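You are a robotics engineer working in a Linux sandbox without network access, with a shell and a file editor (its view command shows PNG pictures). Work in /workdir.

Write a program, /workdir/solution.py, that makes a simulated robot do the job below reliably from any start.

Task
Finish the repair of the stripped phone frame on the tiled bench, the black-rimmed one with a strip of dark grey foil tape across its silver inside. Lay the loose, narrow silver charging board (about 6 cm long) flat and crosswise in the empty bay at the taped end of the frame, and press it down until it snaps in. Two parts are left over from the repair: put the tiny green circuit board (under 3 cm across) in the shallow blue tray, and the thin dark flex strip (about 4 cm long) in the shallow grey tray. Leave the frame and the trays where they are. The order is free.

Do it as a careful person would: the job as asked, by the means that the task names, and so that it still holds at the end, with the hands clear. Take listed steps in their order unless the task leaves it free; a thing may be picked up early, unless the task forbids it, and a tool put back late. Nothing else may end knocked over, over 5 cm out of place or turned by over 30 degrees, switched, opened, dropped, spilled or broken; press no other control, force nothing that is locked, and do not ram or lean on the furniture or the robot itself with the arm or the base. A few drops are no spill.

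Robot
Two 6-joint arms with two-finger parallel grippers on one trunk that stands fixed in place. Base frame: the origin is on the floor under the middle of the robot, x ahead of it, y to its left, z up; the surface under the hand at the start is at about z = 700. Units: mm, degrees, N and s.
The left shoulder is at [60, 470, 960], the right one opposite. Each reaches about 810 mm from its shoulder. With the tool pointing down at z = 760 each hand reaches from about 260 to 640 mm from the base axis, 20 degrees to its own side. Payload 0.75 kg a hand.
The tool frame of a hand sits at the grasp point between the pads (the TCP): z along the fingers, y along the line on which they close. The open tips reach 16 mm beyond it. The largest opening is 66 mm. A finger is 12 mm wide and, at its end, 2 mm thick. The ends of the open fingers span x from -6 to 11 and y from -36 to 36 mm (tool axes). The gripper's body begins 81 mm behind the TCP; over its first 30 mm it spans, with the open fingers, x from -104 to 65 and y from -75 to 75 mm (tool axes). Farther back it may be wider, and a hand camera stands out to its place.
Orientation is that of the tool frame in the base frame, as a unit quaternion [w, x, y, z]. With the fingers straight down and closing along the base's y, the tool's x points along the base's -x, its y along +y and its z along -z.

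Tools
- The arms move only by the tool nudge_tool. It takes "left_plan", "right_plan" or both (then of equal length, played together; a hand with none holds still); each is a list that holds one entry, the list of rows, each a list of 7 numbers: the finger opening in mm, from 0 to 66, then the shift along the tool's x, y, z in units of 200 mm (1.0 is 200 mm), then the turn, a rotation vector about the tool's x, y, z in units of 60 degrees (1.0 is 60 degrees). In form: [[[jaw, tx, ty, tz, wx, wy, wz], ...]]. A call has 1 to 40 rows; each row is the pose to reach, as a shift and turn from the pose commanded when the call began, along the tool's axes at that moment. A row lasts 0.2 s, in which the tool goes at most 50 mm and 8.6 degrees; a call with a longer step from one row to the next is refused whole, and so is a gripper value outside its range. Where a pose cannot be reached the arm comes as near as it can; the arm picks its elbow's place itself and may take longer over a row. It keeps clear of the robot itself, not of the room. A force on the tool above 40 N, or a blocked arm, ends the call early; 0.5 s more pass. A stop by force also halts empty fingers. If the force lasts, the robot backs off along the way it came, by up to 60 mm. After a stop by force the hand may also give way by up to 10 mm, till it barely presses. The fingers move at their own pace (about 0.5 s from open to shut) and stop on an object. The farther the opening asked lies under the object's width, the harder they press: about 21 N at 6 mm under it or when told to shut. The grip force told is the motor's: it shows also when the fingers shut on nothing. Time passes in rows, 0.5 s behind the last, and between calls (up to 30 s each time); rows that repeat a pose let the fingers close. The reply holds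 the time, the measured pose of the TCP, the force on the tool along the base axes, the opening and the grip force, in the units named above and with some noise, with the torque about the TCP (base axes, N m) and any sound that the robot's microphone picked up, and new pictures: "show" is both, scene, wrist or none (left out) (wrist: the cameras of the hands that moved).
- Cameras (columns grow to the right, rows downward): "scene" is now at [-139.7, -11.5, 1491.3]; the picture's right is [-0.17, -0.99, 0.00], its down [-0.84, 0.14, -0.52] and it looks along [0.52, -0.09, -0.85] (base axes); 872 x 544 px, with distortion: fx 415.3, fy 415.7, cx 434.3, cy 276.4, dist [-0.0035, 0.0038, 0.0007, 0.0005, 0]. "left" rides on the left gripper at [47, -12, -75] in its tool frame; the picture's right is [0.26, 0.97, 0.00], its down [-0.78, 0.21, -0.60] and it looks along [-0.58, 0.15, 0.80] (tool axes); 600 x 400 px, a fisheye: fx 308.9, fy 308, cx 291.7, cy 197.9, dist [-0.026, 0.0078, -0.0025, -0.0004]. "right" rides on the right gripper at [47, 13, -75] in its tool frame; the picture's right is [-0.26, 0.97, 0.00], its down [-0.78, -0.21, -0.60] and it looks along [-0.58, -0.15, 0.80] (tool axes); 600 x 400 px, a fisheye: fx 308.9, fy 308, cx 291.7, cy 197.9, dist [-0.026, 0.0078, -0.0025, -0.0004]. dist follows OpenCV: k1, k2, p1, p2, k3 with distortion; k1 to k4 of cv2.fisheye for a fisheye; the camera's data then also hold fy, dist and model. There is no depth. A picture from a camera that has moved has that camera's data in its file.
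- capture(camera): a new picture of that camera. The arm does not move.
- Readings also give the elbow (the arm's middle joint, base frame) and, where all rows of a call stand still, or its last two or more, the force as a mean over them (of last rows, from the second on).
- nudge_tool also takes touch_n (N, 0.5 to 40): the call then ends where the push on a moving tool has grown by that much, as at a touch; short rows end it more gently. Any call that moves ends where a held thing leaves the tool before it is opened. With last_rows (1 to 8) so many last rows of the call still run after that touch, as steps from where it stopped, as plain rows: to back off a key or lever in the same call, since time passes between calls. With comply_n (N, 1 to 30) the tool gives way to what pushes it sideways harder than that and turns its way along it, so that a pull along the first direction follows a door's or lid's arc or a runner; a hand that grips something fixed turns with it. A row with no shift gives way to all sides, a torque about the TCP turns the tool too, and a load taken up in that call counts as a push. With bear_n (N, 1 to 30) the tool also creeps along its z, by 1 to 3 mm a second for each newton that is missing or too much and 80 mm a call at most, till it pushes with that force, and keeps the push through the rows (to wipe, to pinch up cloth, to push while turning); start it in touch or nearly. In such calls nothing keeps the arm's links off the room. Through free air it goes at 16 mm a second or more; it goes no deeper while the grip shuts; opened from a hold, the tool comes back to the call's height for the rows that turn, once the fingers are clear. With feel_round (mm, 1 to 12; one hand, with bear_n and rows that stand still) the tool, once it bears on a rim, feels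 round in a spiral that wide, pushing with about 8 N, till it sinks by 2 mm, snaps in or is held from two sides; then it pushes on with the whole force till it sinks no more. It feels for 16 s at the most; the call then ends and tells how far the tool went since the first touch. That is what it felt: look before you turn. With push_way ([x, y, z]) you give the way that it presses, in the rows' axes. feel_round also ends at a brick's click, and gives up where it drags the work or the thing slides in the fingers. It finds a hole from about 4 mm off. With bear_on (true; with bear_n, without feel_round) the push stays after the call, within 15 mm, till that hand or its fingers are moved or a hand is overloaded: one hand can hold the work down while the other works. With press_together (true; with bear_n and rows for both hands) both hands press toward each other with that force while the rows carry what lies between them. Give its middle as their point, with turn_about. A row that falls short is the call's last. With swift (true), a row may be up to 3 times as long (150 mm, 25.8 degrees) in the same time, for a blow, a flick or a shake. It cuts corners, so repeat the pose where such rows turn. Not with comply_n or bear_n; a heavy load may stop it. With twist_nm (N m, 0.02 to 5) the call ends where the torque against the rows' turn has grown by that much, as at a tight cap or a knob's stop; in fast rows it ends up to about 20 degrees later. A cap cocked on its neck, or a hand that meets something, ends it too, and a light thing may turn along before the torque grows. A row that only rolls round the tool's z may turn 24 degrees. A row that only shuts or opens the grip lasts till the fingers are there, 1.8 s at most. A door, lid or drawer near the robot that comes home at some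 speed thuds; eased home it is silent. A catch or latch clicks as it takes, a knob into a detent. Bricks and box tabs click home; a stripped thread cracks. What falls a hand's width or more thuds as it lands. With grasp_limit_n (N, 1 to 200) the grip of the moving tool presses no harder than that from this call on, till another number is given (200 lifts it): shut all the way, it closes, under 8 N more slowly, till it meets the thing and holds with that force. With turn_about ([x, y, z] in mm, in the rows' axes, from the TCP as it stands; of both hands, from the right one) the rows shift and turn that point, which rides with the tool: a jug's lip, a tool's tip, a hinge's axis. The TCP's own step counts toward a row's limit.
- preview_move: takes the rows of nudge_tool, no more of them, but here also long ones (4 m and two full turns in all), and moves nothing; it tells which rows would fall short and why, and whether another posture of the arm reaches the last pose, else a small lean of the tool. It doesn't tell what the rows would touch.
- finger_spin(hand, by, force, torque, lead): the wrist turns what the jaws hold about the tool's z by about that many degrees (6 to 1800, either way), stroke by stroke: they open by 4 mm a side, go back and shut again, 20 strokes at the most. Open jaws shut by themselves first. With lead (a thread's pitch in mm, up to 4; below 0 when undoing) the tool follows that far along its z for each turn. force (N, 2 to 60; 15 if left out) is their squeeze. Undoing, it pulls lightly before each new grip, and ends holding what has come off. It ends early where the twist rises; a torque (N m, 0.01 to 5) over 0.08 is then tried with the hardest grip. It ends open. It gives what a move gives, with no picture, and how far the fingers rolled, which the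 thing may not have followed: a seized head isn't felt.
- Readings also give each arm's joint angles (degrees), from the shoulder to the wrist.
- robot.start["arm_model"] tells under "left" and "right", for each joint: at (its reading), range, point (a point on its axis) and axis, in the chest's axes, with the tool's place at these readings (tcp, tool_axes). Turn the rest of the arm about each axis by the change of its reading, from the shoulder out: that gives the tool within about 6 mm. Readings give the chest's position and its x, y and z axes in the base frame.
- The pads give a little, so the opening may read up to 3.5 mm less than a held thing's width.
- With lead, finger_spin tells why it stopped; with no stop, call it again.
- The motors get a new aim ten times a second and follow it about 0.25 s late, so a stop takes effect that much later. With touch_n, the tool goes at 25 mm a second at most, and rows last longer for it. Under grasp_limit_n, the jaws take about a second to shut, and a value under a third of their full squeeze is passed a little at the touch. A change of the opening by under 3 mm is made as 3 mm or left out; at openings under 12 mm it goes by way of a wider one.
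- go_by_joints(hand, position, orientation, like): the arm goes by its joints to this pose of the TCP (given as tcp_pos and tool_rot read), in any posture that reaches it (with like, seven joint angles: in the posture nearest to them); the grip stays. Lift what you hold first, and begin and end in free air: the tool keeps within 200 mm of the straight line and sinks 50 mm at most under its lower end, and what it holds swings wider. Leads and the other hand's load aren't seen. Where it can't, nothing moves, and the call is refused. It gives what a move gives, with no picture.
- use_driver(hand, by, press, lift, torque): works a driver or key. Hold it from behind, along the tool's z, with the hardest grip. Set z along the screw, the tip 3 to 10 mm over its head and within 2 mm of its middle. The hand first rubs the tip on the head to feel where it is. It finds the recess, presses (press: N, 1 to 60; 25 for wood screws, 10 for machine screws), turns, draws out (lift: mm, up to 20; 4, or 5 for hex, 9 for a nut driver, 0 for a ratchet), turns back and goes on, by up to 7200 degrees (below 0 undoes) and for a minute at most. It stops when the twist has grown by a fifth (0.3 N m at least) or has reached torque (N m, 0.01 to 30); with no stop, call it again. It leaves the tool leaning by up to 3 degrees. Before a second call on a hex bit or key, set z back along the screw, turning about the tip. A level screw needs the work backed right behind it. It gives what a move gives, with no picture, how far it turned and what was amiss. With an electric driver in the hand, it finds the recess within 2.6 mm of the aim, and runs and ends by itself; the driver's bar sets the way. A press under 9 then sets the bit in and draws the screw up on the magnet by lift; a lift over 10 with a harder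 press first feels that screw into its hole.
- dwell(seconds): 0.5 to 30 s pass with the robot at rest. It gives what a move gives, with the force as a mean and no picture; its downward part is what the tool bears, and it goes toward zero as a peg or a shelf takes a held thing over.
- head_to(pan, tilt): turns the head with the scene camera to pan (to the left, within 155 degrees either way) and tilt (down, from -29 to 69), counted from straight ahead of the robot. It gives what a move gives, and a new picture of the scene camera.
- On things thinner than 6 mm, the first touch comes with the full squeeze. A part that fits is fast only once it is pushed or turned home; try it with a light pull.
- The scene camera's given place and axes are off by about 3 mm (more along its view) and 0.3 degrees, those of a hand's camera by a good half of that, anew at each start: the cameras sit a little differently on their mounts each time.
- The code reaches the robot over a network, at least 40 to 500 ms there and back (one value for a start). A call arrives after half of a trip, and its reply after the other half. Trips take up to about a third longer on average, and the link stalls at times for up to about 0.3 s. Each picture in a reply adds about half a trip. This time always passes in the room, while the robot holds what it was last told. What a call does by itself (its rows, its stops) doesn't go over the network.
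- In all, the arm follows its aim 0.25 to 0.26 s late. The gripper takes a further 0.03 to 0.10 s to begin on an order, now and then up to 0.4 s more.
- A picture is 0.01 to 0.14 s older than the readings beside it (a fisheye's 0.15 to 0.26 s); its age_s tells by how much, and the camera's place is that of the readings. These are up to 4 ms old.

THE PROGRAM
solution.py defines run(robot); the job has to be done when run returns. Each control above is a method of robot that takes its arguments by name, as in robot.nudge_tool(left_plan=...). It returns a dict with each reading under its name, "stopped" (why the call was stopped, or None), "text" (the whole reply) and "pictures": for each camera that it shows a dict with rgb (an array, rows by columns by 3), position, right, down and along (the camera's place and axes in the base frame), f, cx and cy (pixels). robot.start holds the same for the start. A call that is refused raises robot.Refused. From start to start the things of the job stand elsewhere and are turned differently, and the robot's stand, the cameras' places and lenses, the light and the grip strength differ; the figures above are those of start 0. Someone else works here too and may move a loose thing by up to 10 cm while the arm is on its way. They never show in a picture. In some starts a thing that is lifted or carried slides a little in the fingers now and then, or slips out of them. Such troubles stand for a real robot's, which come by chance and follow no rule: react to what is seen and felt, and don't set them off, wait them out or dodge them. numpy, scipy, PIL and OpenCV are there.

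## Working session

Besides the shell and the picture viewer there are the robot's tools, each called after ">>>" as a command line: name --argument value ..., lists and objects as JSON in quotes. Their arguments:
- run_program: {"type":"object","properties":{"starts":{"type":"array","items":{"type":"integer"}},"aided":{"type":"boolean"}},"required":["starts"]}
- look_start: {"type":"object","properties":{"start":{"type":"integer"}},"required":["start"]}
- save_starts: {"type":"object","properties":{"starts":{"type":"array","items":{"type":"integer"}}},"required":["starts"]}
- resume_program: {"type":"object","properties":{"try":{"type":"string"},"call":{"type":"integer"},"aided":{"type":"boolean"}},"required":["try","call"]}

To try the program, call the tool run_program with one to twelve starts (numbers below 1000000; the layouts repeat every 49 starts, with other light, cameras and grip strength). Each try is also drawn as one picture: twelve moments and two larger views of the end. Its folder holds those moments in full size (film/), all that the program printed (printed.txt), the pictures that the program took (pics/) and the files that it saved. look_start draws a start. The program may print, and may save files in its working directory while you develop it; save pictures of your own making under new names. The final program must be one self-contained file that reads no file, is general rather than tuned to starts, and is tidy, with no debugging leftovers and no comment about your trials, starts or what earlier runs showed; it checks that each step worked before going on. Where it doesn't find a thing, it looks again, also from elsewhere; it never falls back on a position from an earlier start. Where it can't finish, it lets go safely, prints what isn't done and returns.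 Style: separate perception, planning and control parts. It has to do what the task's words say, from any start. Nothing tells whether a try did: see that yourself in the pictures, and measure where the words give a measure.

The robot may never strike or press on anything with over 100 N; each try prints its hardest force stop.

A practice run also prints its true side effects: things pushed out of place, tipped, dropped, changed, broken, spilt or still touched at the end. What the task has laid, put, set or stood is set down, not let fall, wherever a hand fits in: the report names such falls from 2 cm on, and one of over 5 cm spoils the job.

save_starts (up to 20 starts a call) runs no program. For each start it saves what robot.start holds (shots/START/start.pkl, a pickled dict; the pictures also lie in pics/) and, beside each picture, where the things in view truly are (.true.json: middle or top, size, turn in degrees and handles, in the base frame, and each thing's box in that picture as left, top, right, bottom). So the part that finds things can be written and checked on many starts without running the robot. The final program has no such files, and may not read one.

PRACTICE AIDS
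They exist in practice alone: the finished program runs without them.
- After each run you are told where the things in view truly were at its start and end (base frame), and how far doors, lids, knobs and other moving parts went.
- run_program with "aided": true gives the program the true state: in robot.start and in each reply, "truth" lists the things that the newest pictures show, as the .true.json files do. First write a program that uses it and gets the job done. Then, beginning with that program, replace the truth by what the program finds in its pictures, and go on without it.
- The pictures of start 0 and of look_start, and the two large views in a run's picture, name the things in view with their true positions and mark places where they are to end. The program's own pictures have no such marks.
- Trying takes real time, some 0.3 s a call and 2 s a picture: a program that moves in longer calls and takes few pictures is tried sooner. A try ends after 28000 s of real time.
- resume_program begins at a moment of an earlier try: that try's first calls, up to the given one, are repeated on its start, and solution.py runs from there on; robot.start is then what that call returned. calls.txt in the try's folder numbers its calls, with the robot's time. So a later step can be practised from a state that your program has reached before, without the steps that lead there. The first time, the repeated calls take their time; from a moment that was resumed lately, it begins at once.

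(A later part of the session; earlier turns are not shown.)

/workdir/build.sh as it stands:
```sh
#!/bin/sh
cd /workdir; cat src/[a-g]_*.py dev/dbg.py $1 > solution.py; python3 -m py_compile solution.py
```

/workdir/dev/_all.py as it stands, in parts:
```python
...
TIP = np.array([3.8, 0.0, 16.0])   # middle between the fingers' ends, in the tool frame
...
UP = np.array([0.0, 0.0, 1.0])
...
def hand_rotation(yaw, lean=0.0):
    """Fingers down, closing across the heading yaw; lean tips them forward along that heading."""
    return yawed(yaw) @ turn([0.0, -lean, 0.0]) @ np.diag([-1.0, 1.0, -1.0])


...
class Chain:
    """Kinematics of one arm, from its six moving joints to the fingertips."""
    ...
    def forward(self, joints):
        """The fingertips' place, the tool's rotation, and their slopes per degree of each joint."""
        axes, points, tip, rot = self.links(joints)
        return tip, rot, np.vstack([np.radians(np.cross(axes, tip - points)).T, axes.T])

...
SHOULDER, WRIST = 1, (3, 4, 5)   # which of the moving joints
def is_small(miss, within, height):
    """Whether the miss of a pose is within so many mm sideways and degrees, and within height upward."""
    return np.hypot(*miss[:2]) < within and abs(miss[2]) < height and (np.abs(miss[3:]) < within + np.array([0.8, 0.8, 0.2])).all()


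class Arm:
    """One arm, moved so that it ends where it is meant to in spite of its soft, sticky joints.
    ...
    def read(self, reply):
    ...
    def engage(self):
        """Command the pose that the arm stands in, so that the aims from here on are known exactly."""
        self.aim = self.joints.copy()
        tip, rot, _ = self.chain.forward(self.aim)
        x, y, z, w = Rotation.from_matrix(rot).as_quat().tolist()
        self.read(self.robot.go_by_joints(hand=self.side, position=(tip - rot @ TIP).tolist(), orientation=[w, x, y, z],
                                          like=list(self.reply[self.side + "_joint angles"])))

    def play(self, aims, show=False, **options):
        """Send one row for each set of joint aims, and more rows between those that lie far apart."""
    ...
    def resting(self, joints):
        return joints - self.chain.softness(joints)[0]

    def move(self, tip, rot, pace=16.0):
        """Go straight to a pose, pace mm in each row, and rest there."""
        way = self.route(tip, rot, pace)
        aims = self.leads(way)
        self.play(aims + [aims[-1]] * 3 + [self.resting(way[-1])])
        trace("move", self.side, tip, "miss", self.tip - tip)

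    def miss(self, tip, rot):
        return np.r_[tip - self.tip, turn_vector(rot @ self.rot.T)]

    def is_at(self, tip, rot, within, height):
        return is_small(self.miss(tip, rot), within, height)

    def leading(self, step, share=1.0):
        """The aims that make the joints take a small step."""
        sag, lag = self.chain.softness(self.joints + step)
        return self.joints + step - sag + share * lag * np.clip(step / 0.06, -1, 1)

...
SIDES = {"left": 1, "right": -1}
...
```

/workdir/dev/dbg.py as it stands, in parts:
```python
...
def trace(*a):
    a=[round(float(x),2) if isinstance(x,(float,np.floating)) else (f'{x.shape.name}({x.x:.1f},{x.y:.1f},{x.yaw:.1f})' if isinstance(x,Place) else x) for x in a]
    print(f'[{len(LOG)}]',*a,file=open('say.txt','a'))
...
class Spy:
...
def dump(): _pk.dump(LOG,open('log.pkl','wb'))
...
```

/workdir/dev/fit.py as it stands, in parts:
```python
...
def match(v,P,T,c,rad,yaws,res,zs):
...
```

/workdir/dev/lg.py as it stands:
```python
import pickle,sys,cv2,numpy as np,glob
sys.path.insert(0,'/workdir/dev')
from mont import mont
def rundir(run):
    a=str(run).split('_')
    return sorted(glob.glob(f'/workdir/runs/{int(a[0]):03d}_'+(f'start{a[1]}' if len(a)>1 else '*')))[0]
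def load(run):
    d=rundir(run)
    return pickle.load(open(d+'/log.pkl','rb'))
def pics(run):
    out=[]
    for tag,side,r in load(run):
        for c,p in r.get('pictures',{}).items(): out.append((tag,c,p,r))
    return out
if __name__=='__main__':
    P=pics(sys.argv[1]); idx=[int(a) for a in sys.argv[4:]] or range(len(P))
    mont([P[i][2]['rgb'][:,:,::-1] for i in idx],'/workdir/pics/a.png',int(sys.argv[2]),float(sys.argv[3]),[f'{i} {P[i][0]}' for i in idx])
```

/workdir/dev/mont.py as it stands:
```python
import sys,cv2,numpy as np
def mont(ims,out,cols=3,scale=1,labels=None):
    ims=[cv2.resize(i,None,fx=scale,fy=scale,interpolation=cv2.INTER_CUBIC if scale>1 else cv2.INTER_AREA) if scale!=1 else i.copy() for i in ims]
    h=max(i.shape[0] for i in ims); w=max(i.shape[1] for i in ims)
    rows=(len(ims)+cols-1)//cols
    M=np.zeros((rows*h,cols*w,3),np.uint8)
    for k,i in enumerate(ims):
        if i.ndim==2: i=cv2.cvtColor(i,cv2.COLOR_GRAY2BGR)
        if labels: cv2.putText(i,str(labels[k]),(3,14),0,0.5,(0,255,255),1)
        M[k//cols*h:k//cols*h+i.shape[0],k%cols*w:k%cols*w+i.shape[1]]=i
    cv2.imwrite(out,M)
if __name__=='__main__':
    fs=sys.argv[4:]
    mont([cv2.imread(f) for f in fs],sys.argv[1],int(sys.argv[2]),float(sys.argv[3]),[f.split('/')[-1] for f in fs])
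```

```bash
cd /workdir/dev; cat S.py; python3 - <<'E'
from S import *
L=load('38_12')
for i in (557,558,562,563,564):
    n,kw,r=L[i-1] if False else L[i-1]
    print(i,n,r['text'][:900].replace('\n',' | '))
E
```

```text
# offline access to the sources
import sys,glob,pickle
sys.path.insert(0,'/workdir/dev')
import types
_m=types.ModuleType('sol'); sys.modules['sol']=_m
_src=''.join(open(f).read() for f in sorted(glob.glob('/workdir/src/[a-z]_*.py')))
exec(compile(_src,'/workdir/dev/_all.py','exec'),_m.__dict__); open('/workdir/dev/_all.py','w').write(_src)
_m.trace=lambda *a:None
from sol import *
from lg import load,rundir,pics
from mont import mont
np.set_printoptions(precision=2,suppress=True,linewidth=220)
def truth(r,name):
    for t in r.get('truth',[]):
        if t['name']==name: return t
def draw(pic,place,col=(0,0,255),im=None,s=1):
    if im is None: im=cv2.resize(pic.rgb[:,:,::-1],None,fx=s,fy=s,interpolation=cv2.INTER_CUBIC)
    pts,_=place.shape.edges(place.local(pic.eye))
    px=pic.pixels(pts@yawed(place.yaw).T+place.origin)
    for p,ok in zip(px,pic.shows(px)):
        cv2.circle(im,tuple((((p+0.5)*s-0.5)*16).astype(int)),12,col if ok else (128,128,128),-1,cv2.LINE_AA,4)
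    return im
import json
TN={'black flex strip':STRIP,'small circuit board':GREEN,'charging board':BOARD,'stripped phone frame':FRAME,'blue board tray':BLUE_TRAY,'grey scrap tray':GREY_TRAY}
YOFF={'black flex strip':-22,'small circuit board':-6,'charging board':90}
def shot(s):
    T={}
    for f in glob.glob(f'/workdir/shots/{s}/pics/*.true.json'):
        d=json.load(open(f)); d=d if isinstance(d,list) else d.get('things',d)
        for t in d: T[t['name']]=t
    return pickle.load(open(f'/workdir/shots/{s}/start.pkl','rb')),T
557 nudge_tool time: 1552.8 | left_tcp_pos: [289.4, 144.9, 720.3] | left_tool_rot: [-0.084, -0.007, 0.996, -0.027] | left_force: [5.4, -5.4, -2.9] | left_moment: [0.08, 0.19, 0.04] | left_finger_gap: 31.6 | left_finger_force: 0.1 | left_joint angles: [50.1, 38.2, 0.0, 105.6, 14.5, 40.9, 39.5] | left_elbow: [209.0, 292.1, 1159.1] | right_tcp_pos: [382.2, -259.8, 1059.8] | right_tool_rot: [0.005, 0.01, 1.0, 0.02] | right_force: [-0.3, 1.0, -0.9] | right_moment: [-0.01, 0.02, 0.0] | right_finger_gap: 65.6 | right_finger_force: 0.0 | right_joint angles: [32.3, 3.6, 0.0, 85.7, 1.6, 89.0, 33.4] | right_elbow: [126.0, -428.0, 1256.1] | left joints allow a turn about the tool's z of: [210.0, -130.0] | chest position: [0.0, -0.1, 960.0] | chest axes: [[1.0, 0.0, 0.0], [0.0, 1.0, 0.0], [0.0, 0.0, 1.0]] | head pan, tilt: [-0.1, 54.0]
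558 nudge_tool time: 1554.9 | left_tcp_pos: [288.1, 145.9, 720.5] | left_tool_rot: [-0.086, -0.001, 0.996, -0.025] | left_force: [-6.6, 7.8, 0.6] | left_moment: [-0.19, -0.3, 0.08] | left_finger_gap: 31.6 | left_finger_force: 0.1 | left_joint angles: [50.1, 38.2, 0.0, 105.6, 14.5, 41.4, 38.9] | left_elbow: [209.0, 292.1, 1159.1] | right_tcp_pos: [382.2, -259.7, 1059.8] | right_tool_rot: [0.005, 0.01, 1.0, 0.02] | right_force: [-0.3, 0.2, -0.5] | right_moment: [-0.03, 0.0, 0.0] | right_finger_gap: 65.6 | right_finger_force: 0.1 | right_joint angles: [32.3, 3.6, 0.0, 85.7, 1.6, 89.0, 33.4] | right_elbow: [126.0, -428.0, 1256.1] | left joints allow a turn about the tool's z of: [210.0, -130.0] | chest position: [0.0, -0.1, 960.0] | chest axes: [[1.0, 0.0, 0.0], [0.0, 1.0, 0.0], [0.0, 0.0, 1.0]] | head pan, tilt: [-0.1, 54.0]
562 nudge_tool time: 1563.4 | left_tcp_pos: [289.4, 144.5, 720.5] | left_tool_rot: [-0.085, -0.002, 0.996, -0.028] | left_force: [1.4, -1.9, 0.4] | left_moment: [0.05, -0.01, -0.01] | left_finger_gap: 31.6 | left_finger_force: 0.1 | left_joint angles: [50.0, 38.3, 0.0, 105.4, 14.7, 41.2, 38.8] | left_elbow: [209.0, 292.1, 1159.1] | right_tcp_pos: [382.2, -259.7, 1059.8] | right_tool_rot: [0.005, 0.01, 1.0, 0.02] | right_force: [0.5, 0.0, 0.0] | right_moment: [-0.01, 0.0, -0.02] | right_finger_gap: 65.6 | right_finger_force: 0.1 | right_joint angles: [32.3, 3.6, 0.0, 85.7, 1.6, 89.0, 33.5] | right_elbow: [126.0, -428.0, 1256.1] | left joints allow a turn about the tool's z of: [210.0, -130.0] | chest position: [0.0, -0.1, 960.0] | chest axes: [[1.0, 0.0, 0.0], [0.0, 1.0, 0.0], [0.0, 0.0, 1.0]] | head pan, tilt: [-0.1, 54.0]
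563 nudge_tool time: 1565.5 | left_tcp_pos: [289.4, 145.4, 719.8] | left_tool_rot: [-0.086, -0.002, 0.996, -0.028] | left_force: [-3.5, 3.0, 1.7] | left_moment: [-0.15, -0.24, 0.0] | left_finger_gap: 31.6 | left_finger_force: 0.0 | left_joint angles: [49.9, 38.3, 0.0, 105.6, 14.8, 41.0, 38.4] | left_elbow: [210.0, 291.9, 1159.1] | right_tcp_pos: [382.2, -259.7, 1059.8] | right_tool_rot: [0.005, 0.01, 1.0, 0.02] | right_force: [0.2, -0.4, 0.3] | right_moment: [-0.04, 0.02, -0.02] | right_finger_gap: 65.6 | right_finger_force: 0.2 | right_joint angles: [32.3, 3.6, 0.0, 85.7, 1.6, 89.0, 33.5] | right_elbow: [126.0, -428.0, 1256.1] | left joints allow a turn about the tool's z of: [210.0, -130.0] | chest position: [0.0, -0.1, 960.0] | chest axes: [[1.0, 0.0, 0.0], [0.0, 1.0, 0.0], [0.0, 0.0, 1.0]] | head pan, tilt: [-0.1, 54.0]
564 nudge_tool time: 1567.6 | left_tcp_pos: [289.5, 145.7, 720.1] | left_tool_rot: [-0.088, -0.002, 0.996, -0.029] | left_force: [-3.2, 2.4, 1.0] | left_moment: [-0.22, -0.35, 0.03] | left_finger_gap: 31.6 | left_finger_force: 0.1 | left_joint angles: [49.8, 38.3, 0.0, 105.5, 15.1, 41.2, 38.1] | left_elbow: [210.0, 291.9, 1159.1] | right_tcp_pos: [382.2, -259.7, 1059.8] | right_tool_rot: [0.005, 0.01, 1.0, 0.02] | right_force: [0.5, 0.9, 0.1] | right_moment: [0.02, 0.0, -0.01] | right_finger_gap: 65.6 | right_finger_force: 0.1 | right_joint angles: [32.3, 3.6, 0.0, 85.7, 1.6, 89.0, 33.5] | right_elbow: [126.0, -428.0, 1256.1] | left joints allow a turn about the tool's z of: [210.0, -130.0] | chest position: [0.0, -0.1, 960.0] | chest axes: [[1.0, 0.0, 0.0], [0.0, 1.0, 0.0], [0.0, 0.0, 1.0]] | head pan, tilt: [-0.1, 54.0]
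```

```bash
cd /workdir/dev; cat e19.py e20.py | cut -c1-200; python3 - <<'E'
from S import *
L=load('38_12')
t=0
for i,(n,kw,r) in enumerate(L):
    if n=='go_by_joints': print(i,r['time']-L[i-1][2]['time'], r['text'][:80], [l for l in r['text'].split('\n') if 'left_' not in l and 'right_' not in l])
print(L[0][2]['arm_model']['left'])
E
```

```text
def run(robot):
    robot=Spy(robot)
    try:
        A=Arm(robot,'left'); A.engage(); E=np.eye(6)
        for j,dither in ((5,0*E[5]),(4,0*E[5]),(4,2*E[5]),(4,-0.0*E[5]+0.6*E[4]),(0,0*E[5])):
            A.move(np.array([450.,70,790]),hand_rotation(90,-10),20)
            A.play([A.resting(A.joints)]*3)
            G=[]; q0=A.joints; t0=A.tip
            for k in range(24):
                a=A.aim+E[j]*(0.1 if j else 0.04)
                A.play([a-dither]+[a]*3)
                G.append(np.r_[A.joints-q0,A.tip-t0])
            G=np.array(G)
            trace('joint',j,dither,'\n q',G[:,j],'\n q3',G[:,2],'\n x',G[:,6])
    finally: dump()
def run(robot):
    robot=Spy(robot)
    try:
        b=truth(robot.start,'stripped phone frame')['centre']
        key={500:(2.0,0.0),425:(-2.0,0.0),403:(0.0,0.0),446:(1.5,2.0)}.get(int(b[0]),(0.0,0.0))
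        globals()['OFFSET']=key; trace('OFFSET',key)
        job=Job(robot); job.overview()
        globals()['ATTEMPTS']=3
        print(job.carry_out(job.fit_board,BOARD,FRAME))
        job.recover()
        for arm in job.arms.values(): job.park(arm)
    finally: dump()
1 0.9 time: 0.9
left_tcp_pos: [335.3, 113.3, 979.7]
left_tool_rot: [-0.004, 0.0, 1.0,  ['time: 0.9', 'chest position: [0.0, -0.1, 960.0]', 'chest axes: [[1.0, 0.0, 0.0], [0.0, 1.0, 0.0], [0.0, 0.0, 1.0]]', 'head pan, tilt: [-9.2, 61.1]']
2 0.9 time: 1.8
left_tcp_pos: [335.3, 113.4, 979.3]
left_tool_rot: [-0.004, 0.0, 1.0,  ['time: 1.8', 'chest position: [0.0, -0.1, 960.0]', 'chest axes: [[1.0, 0.0, 0.0], [0.0, 1.0, 0.0], [0.0, 0.0, 1.0]]', 'head pan, tilt: [-9.2, 61.1]']
34 0.8999999999999915 time: 83.6
left_tcp_pos: [384.0, 261.1, 1058.5]
left_tool_rot: [0.003, -0.008, 1 ['time: 83.6', 'chest position: [0.0, -0.1, 960.0]', 'chest axes: [[1.0, 0.0, 0.0], [0.0, 1.0, 0.0], [0.0, 0.0, 1.0]]', 'head pan, tilt: [0.0, 54.0]']
67 0.9000000000000057 time: 156.3
left_tcp_pos: [384.2, 261.2, 1058.5]
left_tool_rot: [0.004, -0.008,  ['time: 156.3', 'chest position: [0.0, -0.1, 960.0]', 'chest axes: [[1.0, 0.0, 0.0], [0.0, 1.0, 0.0], [0.0, 0.0, 1.0]]', 'head pan, tilt: [0.0, 54.0]']
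{'at': [52.36, 19.43, 0.0, 78.64, -0.01, 82.65, 52.26], 'range': [[-175.0, 175.0], [-104.0, 70.0], [0.0, 0.0], [2.0, 178.0], [-175.0, 175.0], [-105.0, 126.0], [-175.0, 175.0]], 'point': [[60.0, 470.0, -48.0], [60.0, 470.0, 0.0], [60.0, 470.0, 0.0], [155.3, 346.5, 263.1], [276.2, 189.7, 235.0], [336.7, 111.3, 221.0], [335.9, 112.4, 116.2]], 'axis': [[0.0, 0.0, -1.0], [0.7918, 0.6107, 0.0], [0.0, 0.0, 0.0], [0.7918, 0.6107, 0.0], [-0.6047, 0.784, 0.1404], [0.7918, 0.6107, 0.0001], [0.0076, -0.01, 0.9999]], 'slides': [False, False, False, False, False, False, False], 'tcp': [335.2, 113.3, 21.3], 'tool_axes': [[-1.0, 0.0008, 0.0068], [0.0009, 1.0, 0.01], [-0.0068, 0.01, -0.9999]]}
```

```bash
cd /workdir/dev; cat > e22.py <<'E'
def command(A,aim):
    A.aim=aim
    tip,rot,_=A.chain.forward(aim)
    x,y,z,w=Rotation.from_matrix(rot).as_quat().tolist()
    like=np.zeros(7); like[Chain.MOVING]=aim
    A.read(A.robot.go_by_joints(hand=A.side,position=(tip-rot@TIP).tolist(),orientation=[w,x,y,z],like=like.tolist()))
def settle2(self,tip,rot,within,height,mode):
    share,last=np.full(6,0.75),np.zeros(6); hist=[]
    for attempt in range(9):
        m=self.miss(tip,rot); hist.append(round(float(np.hypot(*m[:2])),1))
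        if self.is_at(tip,rot,within,height) or attempt==8: break
        step,left=self.chain.step(self.joints,m,WRIST)
        if mode=='all' or not is_small(left,within,height):
            step,_=self.chain.step(self.joints,m,range(6))
        stuck=np.abs(step)>0.6*np.abs(last)
        share,last=np.where(step*last>0,np.minimum(share+0.1*stuck,1.2),0.75),step
        lead,rest=self.leading(step,share),self.resting(self.joints+step)
        E=np.eye(6)[5]
        if mode in('cur','all'): self.play([lead]*6+[rest])
        if mode=='dither': self.play([lead+2*E]+[lead]*5+[rest-2*E,rest])
        if mode=='dither1': self.play([lead+2*E]+[lead]*5+[rest])
        if mode=='joints': command(self,lead); command(self,rest)
    return attempt,hist
def run(robot):
    robot=Spy(robot)
    try:
        rng=np.random.default_rng(1); R={}
        for side,sg in SIDES.items():
            A=Arm(robot,side); A.engage()
            for x,y,yaw,lean in ((290,145,0,-12),(240,60,0,-20),(430,120,90,10)):
                rot=hand_rotation(yaw*sg,lean); base=np.array([x,y*sg,790.])
                A.move(base,rot,20)
                for k in range(3):
                    off=rng.normal(size=3)*[8,8,0]
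                    for mode in ('cur','all','dither','dither1','joints'):
                        A.move(base+off+[0,0,12],rot,6); A.move(base,rot,4)
                        n,h=settle2(A,base+rng.normal(size=3)*[1,1,0]-UP,rot,0.6,1.5,mode)
                        R.setdefault(mode,[]).append(n); trace(side,x,mode,h)
            A.move(np.array([380,260*sg,1040.]),hand_rotation(0),30)
        for m,v in R.items(): print(m,np.mean(v),v)
    finally: dump()
E
cd ..; ./build.sh dev/e22.py
```

```text
(no output)
```

>>> run_program --starts '[12,17]' --aided true

```text
start 12: the program ran to its end; ended at 1008 s after 529 calls; force stops 0; side effects: none; picture: runs/039_start12/film.png
truly, at the start (base frame, mm): stripped phone frame middle [497.0, -127.0, 703.0], turned -43.0 degrees; small circuit board middle [372.0, 161.0, 701.0], turned 61.0 degrees; board tray top [550.0, 120.0, 702.0], turned -90.0 degrees; black flex strip middle [317.0, -293.0, 701.0], turned -85.0 degrees; scrap tray top [484.0, -334.0, 702.0], turned -78.0 degrees; grey scrap tray middle [484.0, -334.0, 712.0], turned -78.0 degrees; foil tape strip middle [458.0, -113.0, 702.0], turned -43.0 degrees; foil tape tail middle [472.0, -98.0, 702.0], turned to -0.2 degrees (shut 0.0, open 100.0); foil tape tail middle [483.0, -87.0, 702.0], turned to 0.2 degrees (shut 0.0, open 100.0); charging board middle [420.0, 30.0, 702.0], turned -90.0 degrees; blue board tray middle [550.0, 120.0, 712.0], turned -90.0 degrees; narrow charger lead tip middle [643.0, -543.0, 703.0], turned 179.0 degrees; gold phone back cover middle [859.0, -318.0, 961.0], turned -147.0 degrees; dark phone frame middle [871.0, -342.0, 955.0], turned -152.0 degrees; wide charger lead tip middle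 [709.0, -518.0, 703.0], turned 135.0 degrees; empty red can middle [616.0, 354.0, 768.0], turned -132.0 degrees
truly, at the end (base frame, mm): stripped phone frame middle [497.0, -127.0, 703.0], turned -43.0 degrees; small circuit board middle [372.0, 161.0, 701.0], turned 61.0 degrees; board tray top [550.0, 120.0, 702.0], turned -90.0 degrees; black flex strip middle [317.0, -293.0, 701.0], turned -85.0 degrees; scrap tray top [484.0, -334.0, 702.0], turned -78.0 degrees; grey scrap tray middle [484.0, -334.0, 712.0], turned -78.0 degrees; empty red can middle [616.0, 354.0, 768.0], turned -132.0 degrees; foil tape strip middle [458.0, -113.0, 702.0], turned -43.0 degrees; foil tape tail middle [472.0, -98.0, 702.0], turned to -0.2 degrees (shut 0.0, open 100.0); foil tape tail middle [483.0, -87.0, 702.0], turned to 0.2 degrees (shut 0.0, open 100.0); blue board tray middle [550.0, 120.0, 712.0], turned -90.0 degrees; charging board middle [420.0, 30.0, 702.0], turned -90.0 degrees
truly, parts that move: foil tape tail turns from 0 (shut) to 100 (open) degrees: -0.2 at the start, -0.2 to -0.2 on the way, -0.2 at the end; foil tape tail turns from 0 (shut) to 100 (open) degrees: 0.2 at the start, 0.2 to 0.2 on the way, 0.2 at the end
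cur 2.611111111111111 [8, 1, 0, 2, 1, 1, 1, 8, 1, 1, 3, 2, 1, 4, 0, 3, 8, 2]
all 2.111111111111111 [2, 2, 3, 6, 1, 1, 0, 2, 4, 0, 2, 3, 2, 0, 1, 2, 2, 5]
dither 2.6666666666666665 [2, 0, 0, 1, 8, 3, 1, 2, 2, 2, 1, 1, 2, 6, 7, 3, 4, 3]
dither1 2.111111111111111 [2, 1, 2, 0, 8, 2, 1, 2, 1, 3, 2, 2, 2, 1, 5, 2, 0, 2]
joints 4.666666666666667 [0, 8, 8, 6, 7, 8, 8, 3, 8, 2, 7, 1, 0, 4, 5, 0, 8, 1]

start 17: the program ran to its end; ended at 910 s after 452 calls; force stops 0; side effects: none; picture: runs/039_start17/film.png
truly, at the start (base frame, mm): stripped phone frame middle [381.0, -132.0, 703.0], turned 69.0 degrees; small circuit board middle [302.0, 67.0, 701.0], turned 31.0 degrees; board tray top [499.0, 102.0, 702.0], turned -86.0 degrees; black flex strip middle [272.0, -223.0, 701.0], turned -119.0 degrees; scrap tray top [451.0, -376.0, 702.0], turned -166.0 degrees; grey scrap tray middle [451.0, -376.0, 712.0], turned -166.0 degrees; charging board middle [370.0, 30.0, 702.0], turned -90.0 degrees; blue board tray middle [499.0, 102.0, 712.0], turned -86.0 degrees; near board catch middle [388.0, -202.0, 703.0], slid to -0.0 (shut 0.0, open 1.0); foil tape strip middle [382.0, -173.0, 702.0], turned 69.0 degrees; foil tape tail middle [363.0, -166.0, 702.0], turned to -0.2 degrees (shut 0.0, open 100.0); far board catch middle [329.0, -179.0, 703.0], slid to -0.0 (shut 0.0, open 1.0); foil tape tail middle [349.0, -160.0, 702.0], turned to 0.2 degrees (shut 0.0, open 100.0); narrow charger lead tip middle [593.0, -543.0, 703.0], turned 179.0 degrees; empty red can middle [566.0, 354.0, 768.0], turned -132.0 degrees; wide charger lead tip middle [659.0, -518.0, 703.0], turned 135.0 degrees
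truly, at the end (base frame, mm): stripped phone frame middle [381.0, -132.0, 703.0], turned 69.0 degrees; small circuit board middle [302.0, 67.0, 701.0], turned 31.0 degrees; board tray top [499.0, 102.0, 702.0], turned -86.0 degrees; black flex strip middle [272.0, -223.0, 701.0], turned -119.0 degrees; scrap tray top [451.0, -376.0, 702.0], turned -166.0 degrees; near board catch middle [388.0, -202.0, 703.0], slid to -0.0 (shut 0.0, open 1.0); empty red can middle [566.0, 354.0, 768.0], turned -132.0 degrees; foil tape strip middle [382.0, -173.0, 702.0], turned 69.0 degrees; far board catch middle [329.0, -179.0, 703.0], slid to -0.0 (shut 0.0, open 1.0); foil tape tail middle [363.0, -166.0, 702.0], turned to -0.2 degrees (shut 0.0, open 100.0); foil tape tail middle [349.0, -160.0, 702.0], turned to 0.2 degrees (shut 0.0, open 100.0); grey scrap tray middle [451.0, -376.0, 712.0], turned -166.0 degrees; blue board tray middle [499.0, 102.0, 712.0], turned -86.0 degrees; charging board middle [370.0, 30.0, 702.0], turned -90.0 degrees; gold phone back cover middle [809.0, -318.0, 961.0], turned -147.0 degrees
truly, parts that move: near board catch slides from 0 (shut) to 1 (open) mm: -0 at the start, -0 to -0 on the way, -0 at the end; foil tape tail turns from 0 (shut) to 100 (open) degrees: -0.2 at the start, -0.2 to -0.2 on the way, -0.2 at the end; far board catch slides from 0 (shut) to 1 (open) mm: -0 at the start, -0 to -0 on the way, -0 at the end; foil tape tail turns from 0 (shut) to 100 (open) degrees: 0.2 at the start, 0.2 to 0.2 on the way, 0.2 at the end
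cur 3.7222222222222223 [1, 1, 4, 6, 8, 1, 2, 1, 1, 8, 5, 1, 8, 8, 2, 4, 2, 4]
all 1.1666666666666667 [2, 3, 2, 0, 0, 1, 1, 3, 0, 1, 0, 1, 0, 0, 1, 1, 4, 1]
dither 2.1666666666666665 [1, 0, 0, 3, 3, 1, 4, 1, 2, 0, 0, 7, 1, 2, 2, 5, 3, 4]
dither1 1.7222222222222223 [1, 1, 1, 1, 1, 0, 1, 0, 2, 2, 4, 1, 3, 8, 1, 2, 1, 1]
joints 2.888888888888889 [2, 1, 1, 2, 7, 1, 8, 8, 1, 2, 4, 2, 1, 1, 5, 3, 2, 1]
```

```bash
cd /workdir/dev; for s in 12 17; do grep -v "\] move" ../runs/039_start$s/say.txt | grep " all \| dither1 " | cut -d' ' -f2- | awk '{printf "%s; ", $0} END{print ""}'; done
```

```text
left 290 all [0.8, 0.9, 0.5]; left 290 dither1 [1.4, 1.0, 0.1]; left 290 all [3.2, 1.6, 0.5]; left 290 dither1 [2.8, 0.4]; left 290 all [0.6, 0.4, 0.8, 0.4]; left 290 dither1 [2.0, 0.6, 0.5]; left 240 all [0.8, 0.8, 0.7, 0.8, 0.7, 1.0, 0.2]; left 240 dither1 [0.4]; left 240 all [0.6, 0.6]; left 240 dither1 [0.7, 0.3, 1.3, 0.6, 1.0, 0.3, 0.4, 0.6, 0.8]; left 240 all [1.8, 0.2]; left 240 dither1 [1.6, 0.8, 0.5]; left 430 all [0.4]; left 430 dither1 [1.5, 0.4]; left 430 all [2.0, 0.7, 0.6]; left 430 dither1 [1.3, 2.6, 0.3]; left 430 all [1.7, 1.6, 1.7, 0.7, 0.2]; left 430 dither1 [1.2, 0.4]; right 290 all [0.2]; right 290 dither1 [1.4, 0.8, 0.7, 0.5]; right 290 all [1.7, 1.2, 0.5]; right 290 dither1 [2.0, 0.8, 0.5]; right 290 all [0.3, 0.7, 1.2, 0.5]; right 290 dither1 [0.5, 0.6, 0.1]; right 240 all [1.5, 1.4, 0.3]; right 240 dither1 [1.2, 1.1, 0.5]; right 240 all [0.4]; right 240 dither1 [1.9, 0.5]; right 240 all [1.3, 0.3]; right 240 dither1 [2.5, 1.0, 0.6, 1.4, 0.3, 0.4]; right 430 all [0.2, 1.2, 0.2]; right 430 dither1 [0.8, 0.7, 0.6]; right 430 all [1.0, 0.6, 0.5]; right 430 dither1 [0.4]; right 430 all [0.8, 1.9, 0.8, 1.5, 1.1, 0.3]; right 430 dither1 [2.7, 0.8, 0.5]; 
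left 290 all [1.0, 1.3, 0.5]; left 290 dither1 [1.6, 0.4]; left 290 all [2.1, 1.5, 0.7, 0.4]; left 290 dither1 [2.3, 0.6]; left 290 all [0.8, 0.8, 0.5]; left 290 dither1 [1.5, 0.4]; left 240 all [0.4]; left 240 dither1 [1.1, 0.3]; left 240 all [0.2]; left 240 dither1 [1.5, 0.6]; left 240 all [0.4, 0.5]; left 240 dither1 [0.2]; left 430 all [0.7, 0.4]; left 430 dither1 [2.4, 0.3]; left 430 all [1.1, 0.6, 1.0, 0.1]; left 430 dither1 [0.6]; left 430 all [0.1]; left 430 dither1 [1.3, 0.9, 0.4]; right 290 all [0.6, 0.2]; right 290 dither1 [1.9, 1.2, 0.5]; right 290 all [0.4]; right 290 dither1 [2.6, 0.9, 0.7, 0.6, 0.3]; right 290 all [0.7, 0.6]; right 290 dither1 [0.9, 0.5]; right 240 all [0.1]; right 240 dither1 [2.0, 1.3, 0.7, 0.4]; right 240 all [0.4]; right 240 dither1 [1.3, 0.9, 0.8, 0.6, 1.3, 1.4, 1.4, 1.0, 0.4]; right 240 all [0.0, 0.4]; right 240 dither1 [1.2, 0.3]; right 430 all [1.3, 0.2]; right 430 dither1 [0.4, 0.9, 0.3]; right 430 all [0.7, 0.9, 0.7, 0.6, 0.4]; right 430 dither1 [2.2, 0.3]; right 430 all [1.2, 0.2]; right 430 dither1 [2.4, 0.2]; 
```

```bash
cd /workdir/dev; cat > e22.py <<'E'
def settle2(self,tip,rot,within,height,mode):
    share,last=np.full(6,0.75),np.zeros(6); hist=[]; extra=np.zeros(6)
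    for attempt in range(9):
        m=self.miss(tip,rot); hist.append(round(float(np.hypot(*m[:2])),1))
        if self.is_at(tip,rot,within,height) or attempt==8: break
        step,left=self.chain.step(self.joints,m,WRIST)
        if 'w' not in mode or not is_small(left,within,height) or ('m' in mode and attempt%3==2):
            step,_=self.chain.step(self.joints,m,range(6))
        stuck=np.abs(step)>0.6*np.abs(last)
        share,last=np.where(step*last>0,np.minimum(share+0.1*stuck,1.2),0.75),step
        lead,rest=self.leading(step,share),self.resting(self.joints+step)
        E=np.eye(6)[5]; before=self.joints
        if 'i' in mode: lead=lead+extra; rest=rest+0.5*extra
        self.play([lead+2*E*('d' in mode)]+[lead]*5+[rest])
        extra=(0.6*extra+0.5*(step-(self.joints-before)))*[1,0,0,1,1,1]
    return attempt,hist
def run(robot):
    robot=Spy(robot)
    try:
        rng=np.random.default_rng(int(robot.start['left_tcp_pos'][0])); R={}
        for side,sg in SIDES.items():
            A=Arm(robot,side); A.engage()
            for x,y,yaw,lean in ((290,145,0,-12),(240,60,0,-20),(430,120,90,10),(520,130,-30,20)):
                rot=hand_rotation(yaw*sg,lean); base=np.array([x,y*sg,790.])
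                A.move(base,rot,20)
                for k in range(3):
                    off=rng.normal(size=3)*[8,8,0]; d=rng.normal(size=3)*[1.2,1.2,0]
                    for mode in ('a','ad','ai','wdi','wdm'):
                        A.move(base+off+[0,0,12],rot,6); A.move(base,rot,4)
                        n,h=settle2(A,base+d-UP,rot,0.5,1.5,mode)
                        R.setdefault(mode,[]).append(n); trace(side,x,mode,h)
            A.move(np.array([380,260*sg,1040.]),hand_rotation(0),30)
        for m,v in R.items(): print(m,round(np.mean(v),2),''.join(map(str,v)))
    finally: dump()
E
cd ..; ./build.sh dev/e22.py
```

```text
(no output)
```

>>> run_program --starts '[12,17,2]' --aided true

```text
start 12: the program ran to its end; ended at 1656 s after 724 calls; force stops 0; side effects: none; picture: runs/040_start12/film.png
truly, at the start (base frame, mm): stripped phone frame middle [497.0, -127.0, 703.0], turned -43.0 degrees; small circuit board middle [372.0, 161.0, 701.0], turned 61.0 degrees; board tray top [550.0, 120.0, 702.0], turned -90.0 degrees; black flex strip middle [317.0, -293.0, 701.0], turned -85.0 degrees; scrap tray top [484.0, -334.0, 702.0], turned -78.0 degrees; grey scrap tray middle [484.0, -334.0, 712.0], turned -78.0 degrees; foil tape strip middle [458.0, -113.0, 702.0], turned -43.0 degrees; foil tape tail middle [472.0, -98.0, 702.0], turned to -0.2 degrees (shut 0.0, open 100.0); foil tape tail middle [483.0, -87.0, 702.0], turned to 0.2 degrees (shut 0.0, open 100.0); charging board middle [420.0, 30.0, 702.0], turned -90.0 degrees; blue board tray middle [550.0, 120.0, 712.0], turned -90.0 degrees; narrow charger lead tip middle [643.0, -543.0, 703.0], turned 179.0 degrees; gold phone back cover middle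 [859.0, -318.0, 961.0], turned -147.0 degrees; dark phone frame middle [871.0, -342.0, 955.0], turned -152.0 degrees; wide charger lead tip middle [709.0, -518.0, 703.0], turned 135.0 degrees; empty red can middle [616.0, 354.0, 768.0], turned -132.0 degrees
truly, at the end (base frame, mm): stripped phone frame middle [497.0, -127.0, 703.0], turned -43.0 degrees; small circuit board middle [372.0, 161.0, 701.0], turned 61.0 degrees; board tray top [550.0, 120.0, 702.0], turned -90.0 degrees; black flex strip middle [317.0, -293.0, 701.0], turned -85.0 degrees; scrap tray top [484.0, -334.0, 702.0], turned -78.0 degrees; grey scrap tray middle [484.0, -334.0, 712.0], turned -78.0 degrees; empty red can middle [616.0, 354.0, 768.0], turned -132.0 degrees; foil tape strip middle [458.0, -113.0, 702.0], turned -43.0 degrees; foil tape tail middle [472.0, -98.0, 702.0], turned to -0.2 degrees (shut 0.0, open 100.0); foil tape tail middle [483.0, -87.0, 702.0], turned to 0.2 degrees (shut 0.0, open 100.0); blue board tray middle [550.0, 120.0, 712.0], turned -90.0 degrees; charging board middle [420.0, 30.0, 702.0], turned -90.0 degrees
truly, parts that move: foil tape tail turns from 0 (shut) to 100 (open) degrees: -0.2 at the start, -0.2 to -0.2 on the way, -0.2 at the end; foil tape tail turns from 0 (shut) to 100 (open) degrees: 0.2 at the start, 0.2 to 0.2 on the way, 0.2 at the end; curved tweezers arm turns from 0 (shut) to 4 (open) degrees: -0 at the start, -0 to -0 on the way, -0 at the end; pliers handle turns from 0 (shut) to 38 (open) degrees: 0 at the start, 0 to 0 on the way, 0 at the end
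a 4.29 311153188558324758313558
ad 4.04 421113335778146218238665
ai 3.33 324324168458211220432445
wdi 3.58 213472235886411461622422
wdm 4.42 451823882187174186261742

start 17: the program ran to its end; ended at 1692 s after 749 calls; force stops 0; side effects: none; picture: runs/040_start17/film.png
truly, at the start (base frame, mm): stripped phone frame middle [381.0, -132.0, 703.0], turned 69.0 degrees; small circuit board middle [302.0, 67.0, 701.0], turned 31.0 degrees; board tray top [499.0, 102.0, 702.0], turned -86.0 degrees; black flex strip middle [272.0, -223.0, 701.0], turned -119.0 degrees; scrap tray top [451.0, -376.0, 702.0], turned -166.0 degrees; grey scrap tray middle [451.0, -376.0, 712.0], turned -166.0 degrees; charging board middle [370.0, 30.0, 702.0], turned -90.0 degrees; blue board tray middle [499.0, 102.0, 712.0], turned -86.0 degrees; near board catch middle [388.0, -202.0, 703.0], slid to -0.0 (shut 0.0, open 1.0); foil tape strip middle [382.0, -173.0, 702.0], turned 69.0 degrees; foil tape tail middle [363.0, -166.0, 702.0], turned to -0.2 degrees (shut 0.0, open 100.0); far board catch middle [329.0, -179.0, 703.0], slid to -0.0 (shut 0.0, open 1.0); foil tape tail middle [349.0, -160.0, 702.0], turned to 0.2 degrees (shut 0.0, open 100.0); narrow charger lead tip middle [593.0, -543.0, 703.0], turned 179.0 degrees; empty red can middle [566.0, 354.0, 768.0], turned -132.0 degrees; wide charger lead tip middle [659.0, -518.0, 703.0], turned 135.0 degrees
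truly, at the end (base frame, mm): stripped phone frame middle [381.0, -132.0, 703.0], turned 69.0 degrees; small circuit board middle [302.0, 67.0, 701.0], turned 31.0 degrees; board tray top [499.0, 102.0, 702.0], turned -86.0 degrees; black flex strip middle [272.0, -223.0, 701.0], turned -119.0 degrees; scrap tray top [451.0, -376.0, 702.0], turned -166.0 degrees; near board catch middle [388.0, -202.0, 703.0], slid to -0.0 (shut 0.0, open 1.0); empty red can middle [566.0, 354.0, 768.0], turned -132.0 degrees; foil tape strip middle [382.0, -173.0, 702.0], turned 69.0 degrees; far board catch middle [329.0, -179.0, 703.0], slid to -0.0 (shut 0.0, open 1.0); foil tape tail middle [363.0, -166.0, 702.0], turned to -0.2 degrees (shut 0.0, open 100.0); foil tape tail middle [349.0, -160.0, 702.0], turned to 0.2 degrees (shut 0.0, open 100.0); grey scrap tray middle [451.0, -376.0, 712.0], turned -166.0 degrees; blue board tray middle [499.0, 102.0, 712.0], turned -86.0 degrees; charging board middle [370.0, 30.0, 702.0], turned -90.0 degrees; gold phone back cover middle [809.0, -318.0, 961.0], turned -147.0 degrees
truly, parts that move: near board catch slides from 0 (shut) to 1 (open) mm: -0 at the start, -0 to -0 on the way, -0 at the end; foil tape tail turns from 0 (shut) to 100 (open) degrees: -0.2 at the start, -0.2 to -0.2 on the way, -0.2 at the end; far board catch slides from 0 (shut) to 1 (open) mm: -0 at the start, -0 to -0 on the way, -0 at the end; foil tape tail turns from 0 (shut) to 100 (open) degrees: 0.2 at the start, 0.2 to 0.2 on the way, 0.2 at the end; curved tweezers arm turns from 0 (shut) to 4 (open) degrees: -0 at the start, -0 to -0 on the way, -0 at the end; pliers handle turns from 0 (shut) to 38 (open) degrees: 0 at the start, 0 to 0 on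 the way, 0 at the end
a 4.25 433466561685122243346648
ad 3.71 254224432755233131174856
ai 4.67 338656306888213154448277
wdi 4.21 464422361784176111815388
wdm 3.88 125443814468112345344367

start 2: the program ran to its end; ended at 1694 s after 754 calls; force stops 0; side effects: none; picture: runs/040_start2/film.png
truly, at the start (base frame, mm): stripped phone frame middle [433.0, -86.0, 703.0], turned 74.0 degrees; small circuit board middle [278.0, 106.0, 701.0], turned 97.0 degrees; board tray top [479.0, 150.0, 702.0], turned -72.0 degrees; black flex strip middle [350.0, -234.0, 701.0], turned 145.0 degrees; scrap tray top [461.0, -349.0, 702.0], turned 20.0 degrees; charging board middle [370.0, 30.0, 702.0], turned -90.0 degrees; blue board tray middle [479.0, 150.0, 712.0], turned -72.0 degrees; grey scrap tray middle [461.0, -349.0, 712.0], turned 20.0 degrees; foil tape strip middle [438.0, -127.0, 702.0], turned 74.0 degrees; foil tape tail middle [419.0, -121.0, 702.0], turned to -0.2 degrees (shut 0.0, open 100.0); foil tape tail middle [403.0, -117.0, 702.0], turned to 0.2 degrees (shut 0.0, open 100.0); empty red can middle [566.0, 354.0, 768.0], turned -132.0 degrees; white backlight panel middle [667.0, 226.0, 713.0], turned -128.0 degrees; small ivory phone shell middle [679.0, 201.0, 709.0], turned -95.0 degrees; black phone back cover middle [709.0, 167.0, 702.0], turned -52.0 degrees; half-peeled display middle [692.0, 254.0, 712.0], turned -122.0 degrees
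truly, at the end (base frame, mm): stripped phone frame middle [433.0, -86.0, 703.0], turned 74.0 degrees; small circuit board middle [278.0, 106.0, 701.0], turned 97.0 degrees; board tray top [479.0, 150.0, 702.0], turned -72.0 degrees; black flex strip middle [350.0, -234.0, 701.0], turned 145.0 degrees; scrap tray top [461.0, -349.0, 702.0], turned 20.0 degrees; empty red can middle [566.0, 354.0, 768.0], turned -132.0 degrees; grey scrap tray middle [461.0, -349.0, 712.0], turned 20.0 degrees; foil tape tail middle [419.0, -121.0, 702.0], turned to -0.2 degrees (shut 0.0, open 100.0); foil tape strip middle [438.0, -127.0, 702.0], turned 74.0 degrees; foil tape tail middle [403.0, -117.0, 702.0], turned to 0.2 degrees (shut 0.0, open 100.0); blue board tray middle [479.0, 150.0, 712.0], turned -72.0 degrees; charging board middle [370.0, 30.0, 702.0], turned -90.0 degrees; gold phone back cover middle [809.0, -318.0, 961.0], turned -147.0 degrees
truly, parts that move: foil tape tail turns from 0 (shut) to 100 (open) degrees: -0.2 at the start, -0.2 to -0.2 on the way, -0.2 at the end; foil tape tail turns from 0 (shut) to 100 (open) degrees: 0.2 at the start, 0.2 to 0.2 on the way, 0.2 at the end; curved tweezers arm turns from 0 (shut) to 4 (open) degrees: -0 at the start, -0 to -0 on the way, -0 at the end; foil tape tail turns from 0 (shut) to 100 (open) degrees: -0.2 at the start, -0.2 to -0.2 on the way, -0.2 at the end; pliers handle turns from 0 (shut) to 38 (open) degrees: 0 at the start, 0 to 0 on the way, 0 at the end
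a 4.46 412224581574238731448778
ad 4.54 884214183674641362234787
ai 3.54 822223115572161123653557
wdi 4.29 333538143455751823238548
wdm 4.08 421825442383821213246788
```

```bash
cd /workdir/dev; python3 - <<'E'
import re,numpy as np,collections
D=collections.defaultdict(list)
for s in (12,17,2):
    for l in open(f'../runs/040_start{s}/say.txt'):
        m=re.match(r'\[\d+\] (\w+) (\d+) (\w+) (\[.*\])',l)
        if m and m[1] in('left','right'): D[m[3]].append(eval(m[4]))
for k,v in D.items():
    f=np.array([h[-1] for h in v]); n8=[next((i for i,x in enumerate(h) if x<=0.8),9) for h in v]
    print(k,'init',np.mean([h[0] for h in v]).round(2),'after1',np.mean([h[1] for h in v if len(h)>1]).round(2),'final>0.8',(f>0.8).sum(),'max',f.max(),'n to 0.8',np.mean(n8).round(2),np.bincount(n8))
for h in D['a']: 
    if len(h)>6: print(h)
E
```

```text
a init 1.82 after1 0.94 final>0.8 4 max 2.7 n to 0.8 1.67 [10 32 16  6  5  2  0  0  1]
ad init 1.97 after1 0.82 final>0.8 3 max 1.5 n to 0.8 1.57 [ 7 38 17  3  5  1  0  1]
ai init 1.88 after1 0.88 final>0.8 3 max 1.1 n to 0.8 1.44 [10 34 18  6  4]
wdi init 1.87 after1 0.81 final>0.8 2 max 2.5 n to 0.8 1.4 [ 8 40 15  7  1  0  1]
wdm init 1.94 after1 0.81 final>0.8 1 max 1.6 n to 0.8 1.57 [ 7 38 18  3  3  1  1  1]
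[0.7, 0.7, 0.9, 0.8, 1.0, 1.1, 1.7, 1.0, 0.7]
[0.6, 0.6, 1.3, 0.6, 1.3, 0.4, 1.1, 0.5, 0.4]
[1.6, 2.7, 0.2, 0.9, 1.1, 0.9, 0.8, 0.9, 1.0]
[0.6, 1.4, 1.2, 1.0, 0.5, 0.5, 1.2, 0.4]
[2.1, 2.4, 1.6, 1.8, 1.4, 1.4, 1.2, 0.9, 0.8]
[3.0, 1.1, 0.8, 1.4, 0.8, 0.6, 0.6, 0.8, 0.3]
[2.4, 1.1, 0.7, 1.4, 1.8, 0.9, 0.4]
[1.4, 0.2, 0.5, 0.3, 1.2, 0.6, 0.1]
[0.1, 0.9, 1.0, 1.0, 0.8, 0.7, 0.3]
[1.7, 1.4, 0.9, 0.7, 0.8, 0.5, 0.4]
[2.0, 1.2, 1.0, 0.2, 0.2, 0.8, 1.4, 0.5, 0.6]
[2.8, 0.6, 0.5, 0.7, 0.8, 0.7, 0.4]
[1.9, 1.6, 0.2, 0.7, 0.7, 0.6, 0.4]
[2.2, 0.9, 1.1, 0.9, 0.6, 0.7, 0.5, 0.6, 1.0]
[2.6, 1.0, 1.0, 0.9, 0.8, 1.3, 1.0, 1.0, 0.6]
[2.1, 1.6, 1.2, 1.1, 1.1, 0.8, 0.6, 0.4]
[0.6, 1.6, 1.2, 0.6, 1.6, 1.7, 1.3, 1.6, 0.6]
[1.9, 1.0, 1.4, 0.8, 0.8, 0.9, 0.5, 0.1]
[0.9, 1.2, 0.9, 0.5, 0.8, 1.2, 0.8, 0.8, 2.7]
[1.4, 1.0, 1.3, 0.9, 0.5, 0.6, 0.5, 0.3]
[4.2, 0.7, 0.6, 0.8, 0.6, 1.2, 0.6, 0.1]
[2.1, 0.3, 0.5, 0.7, 0.7, 1.1, 0.5, 1.2, 0.9]
```

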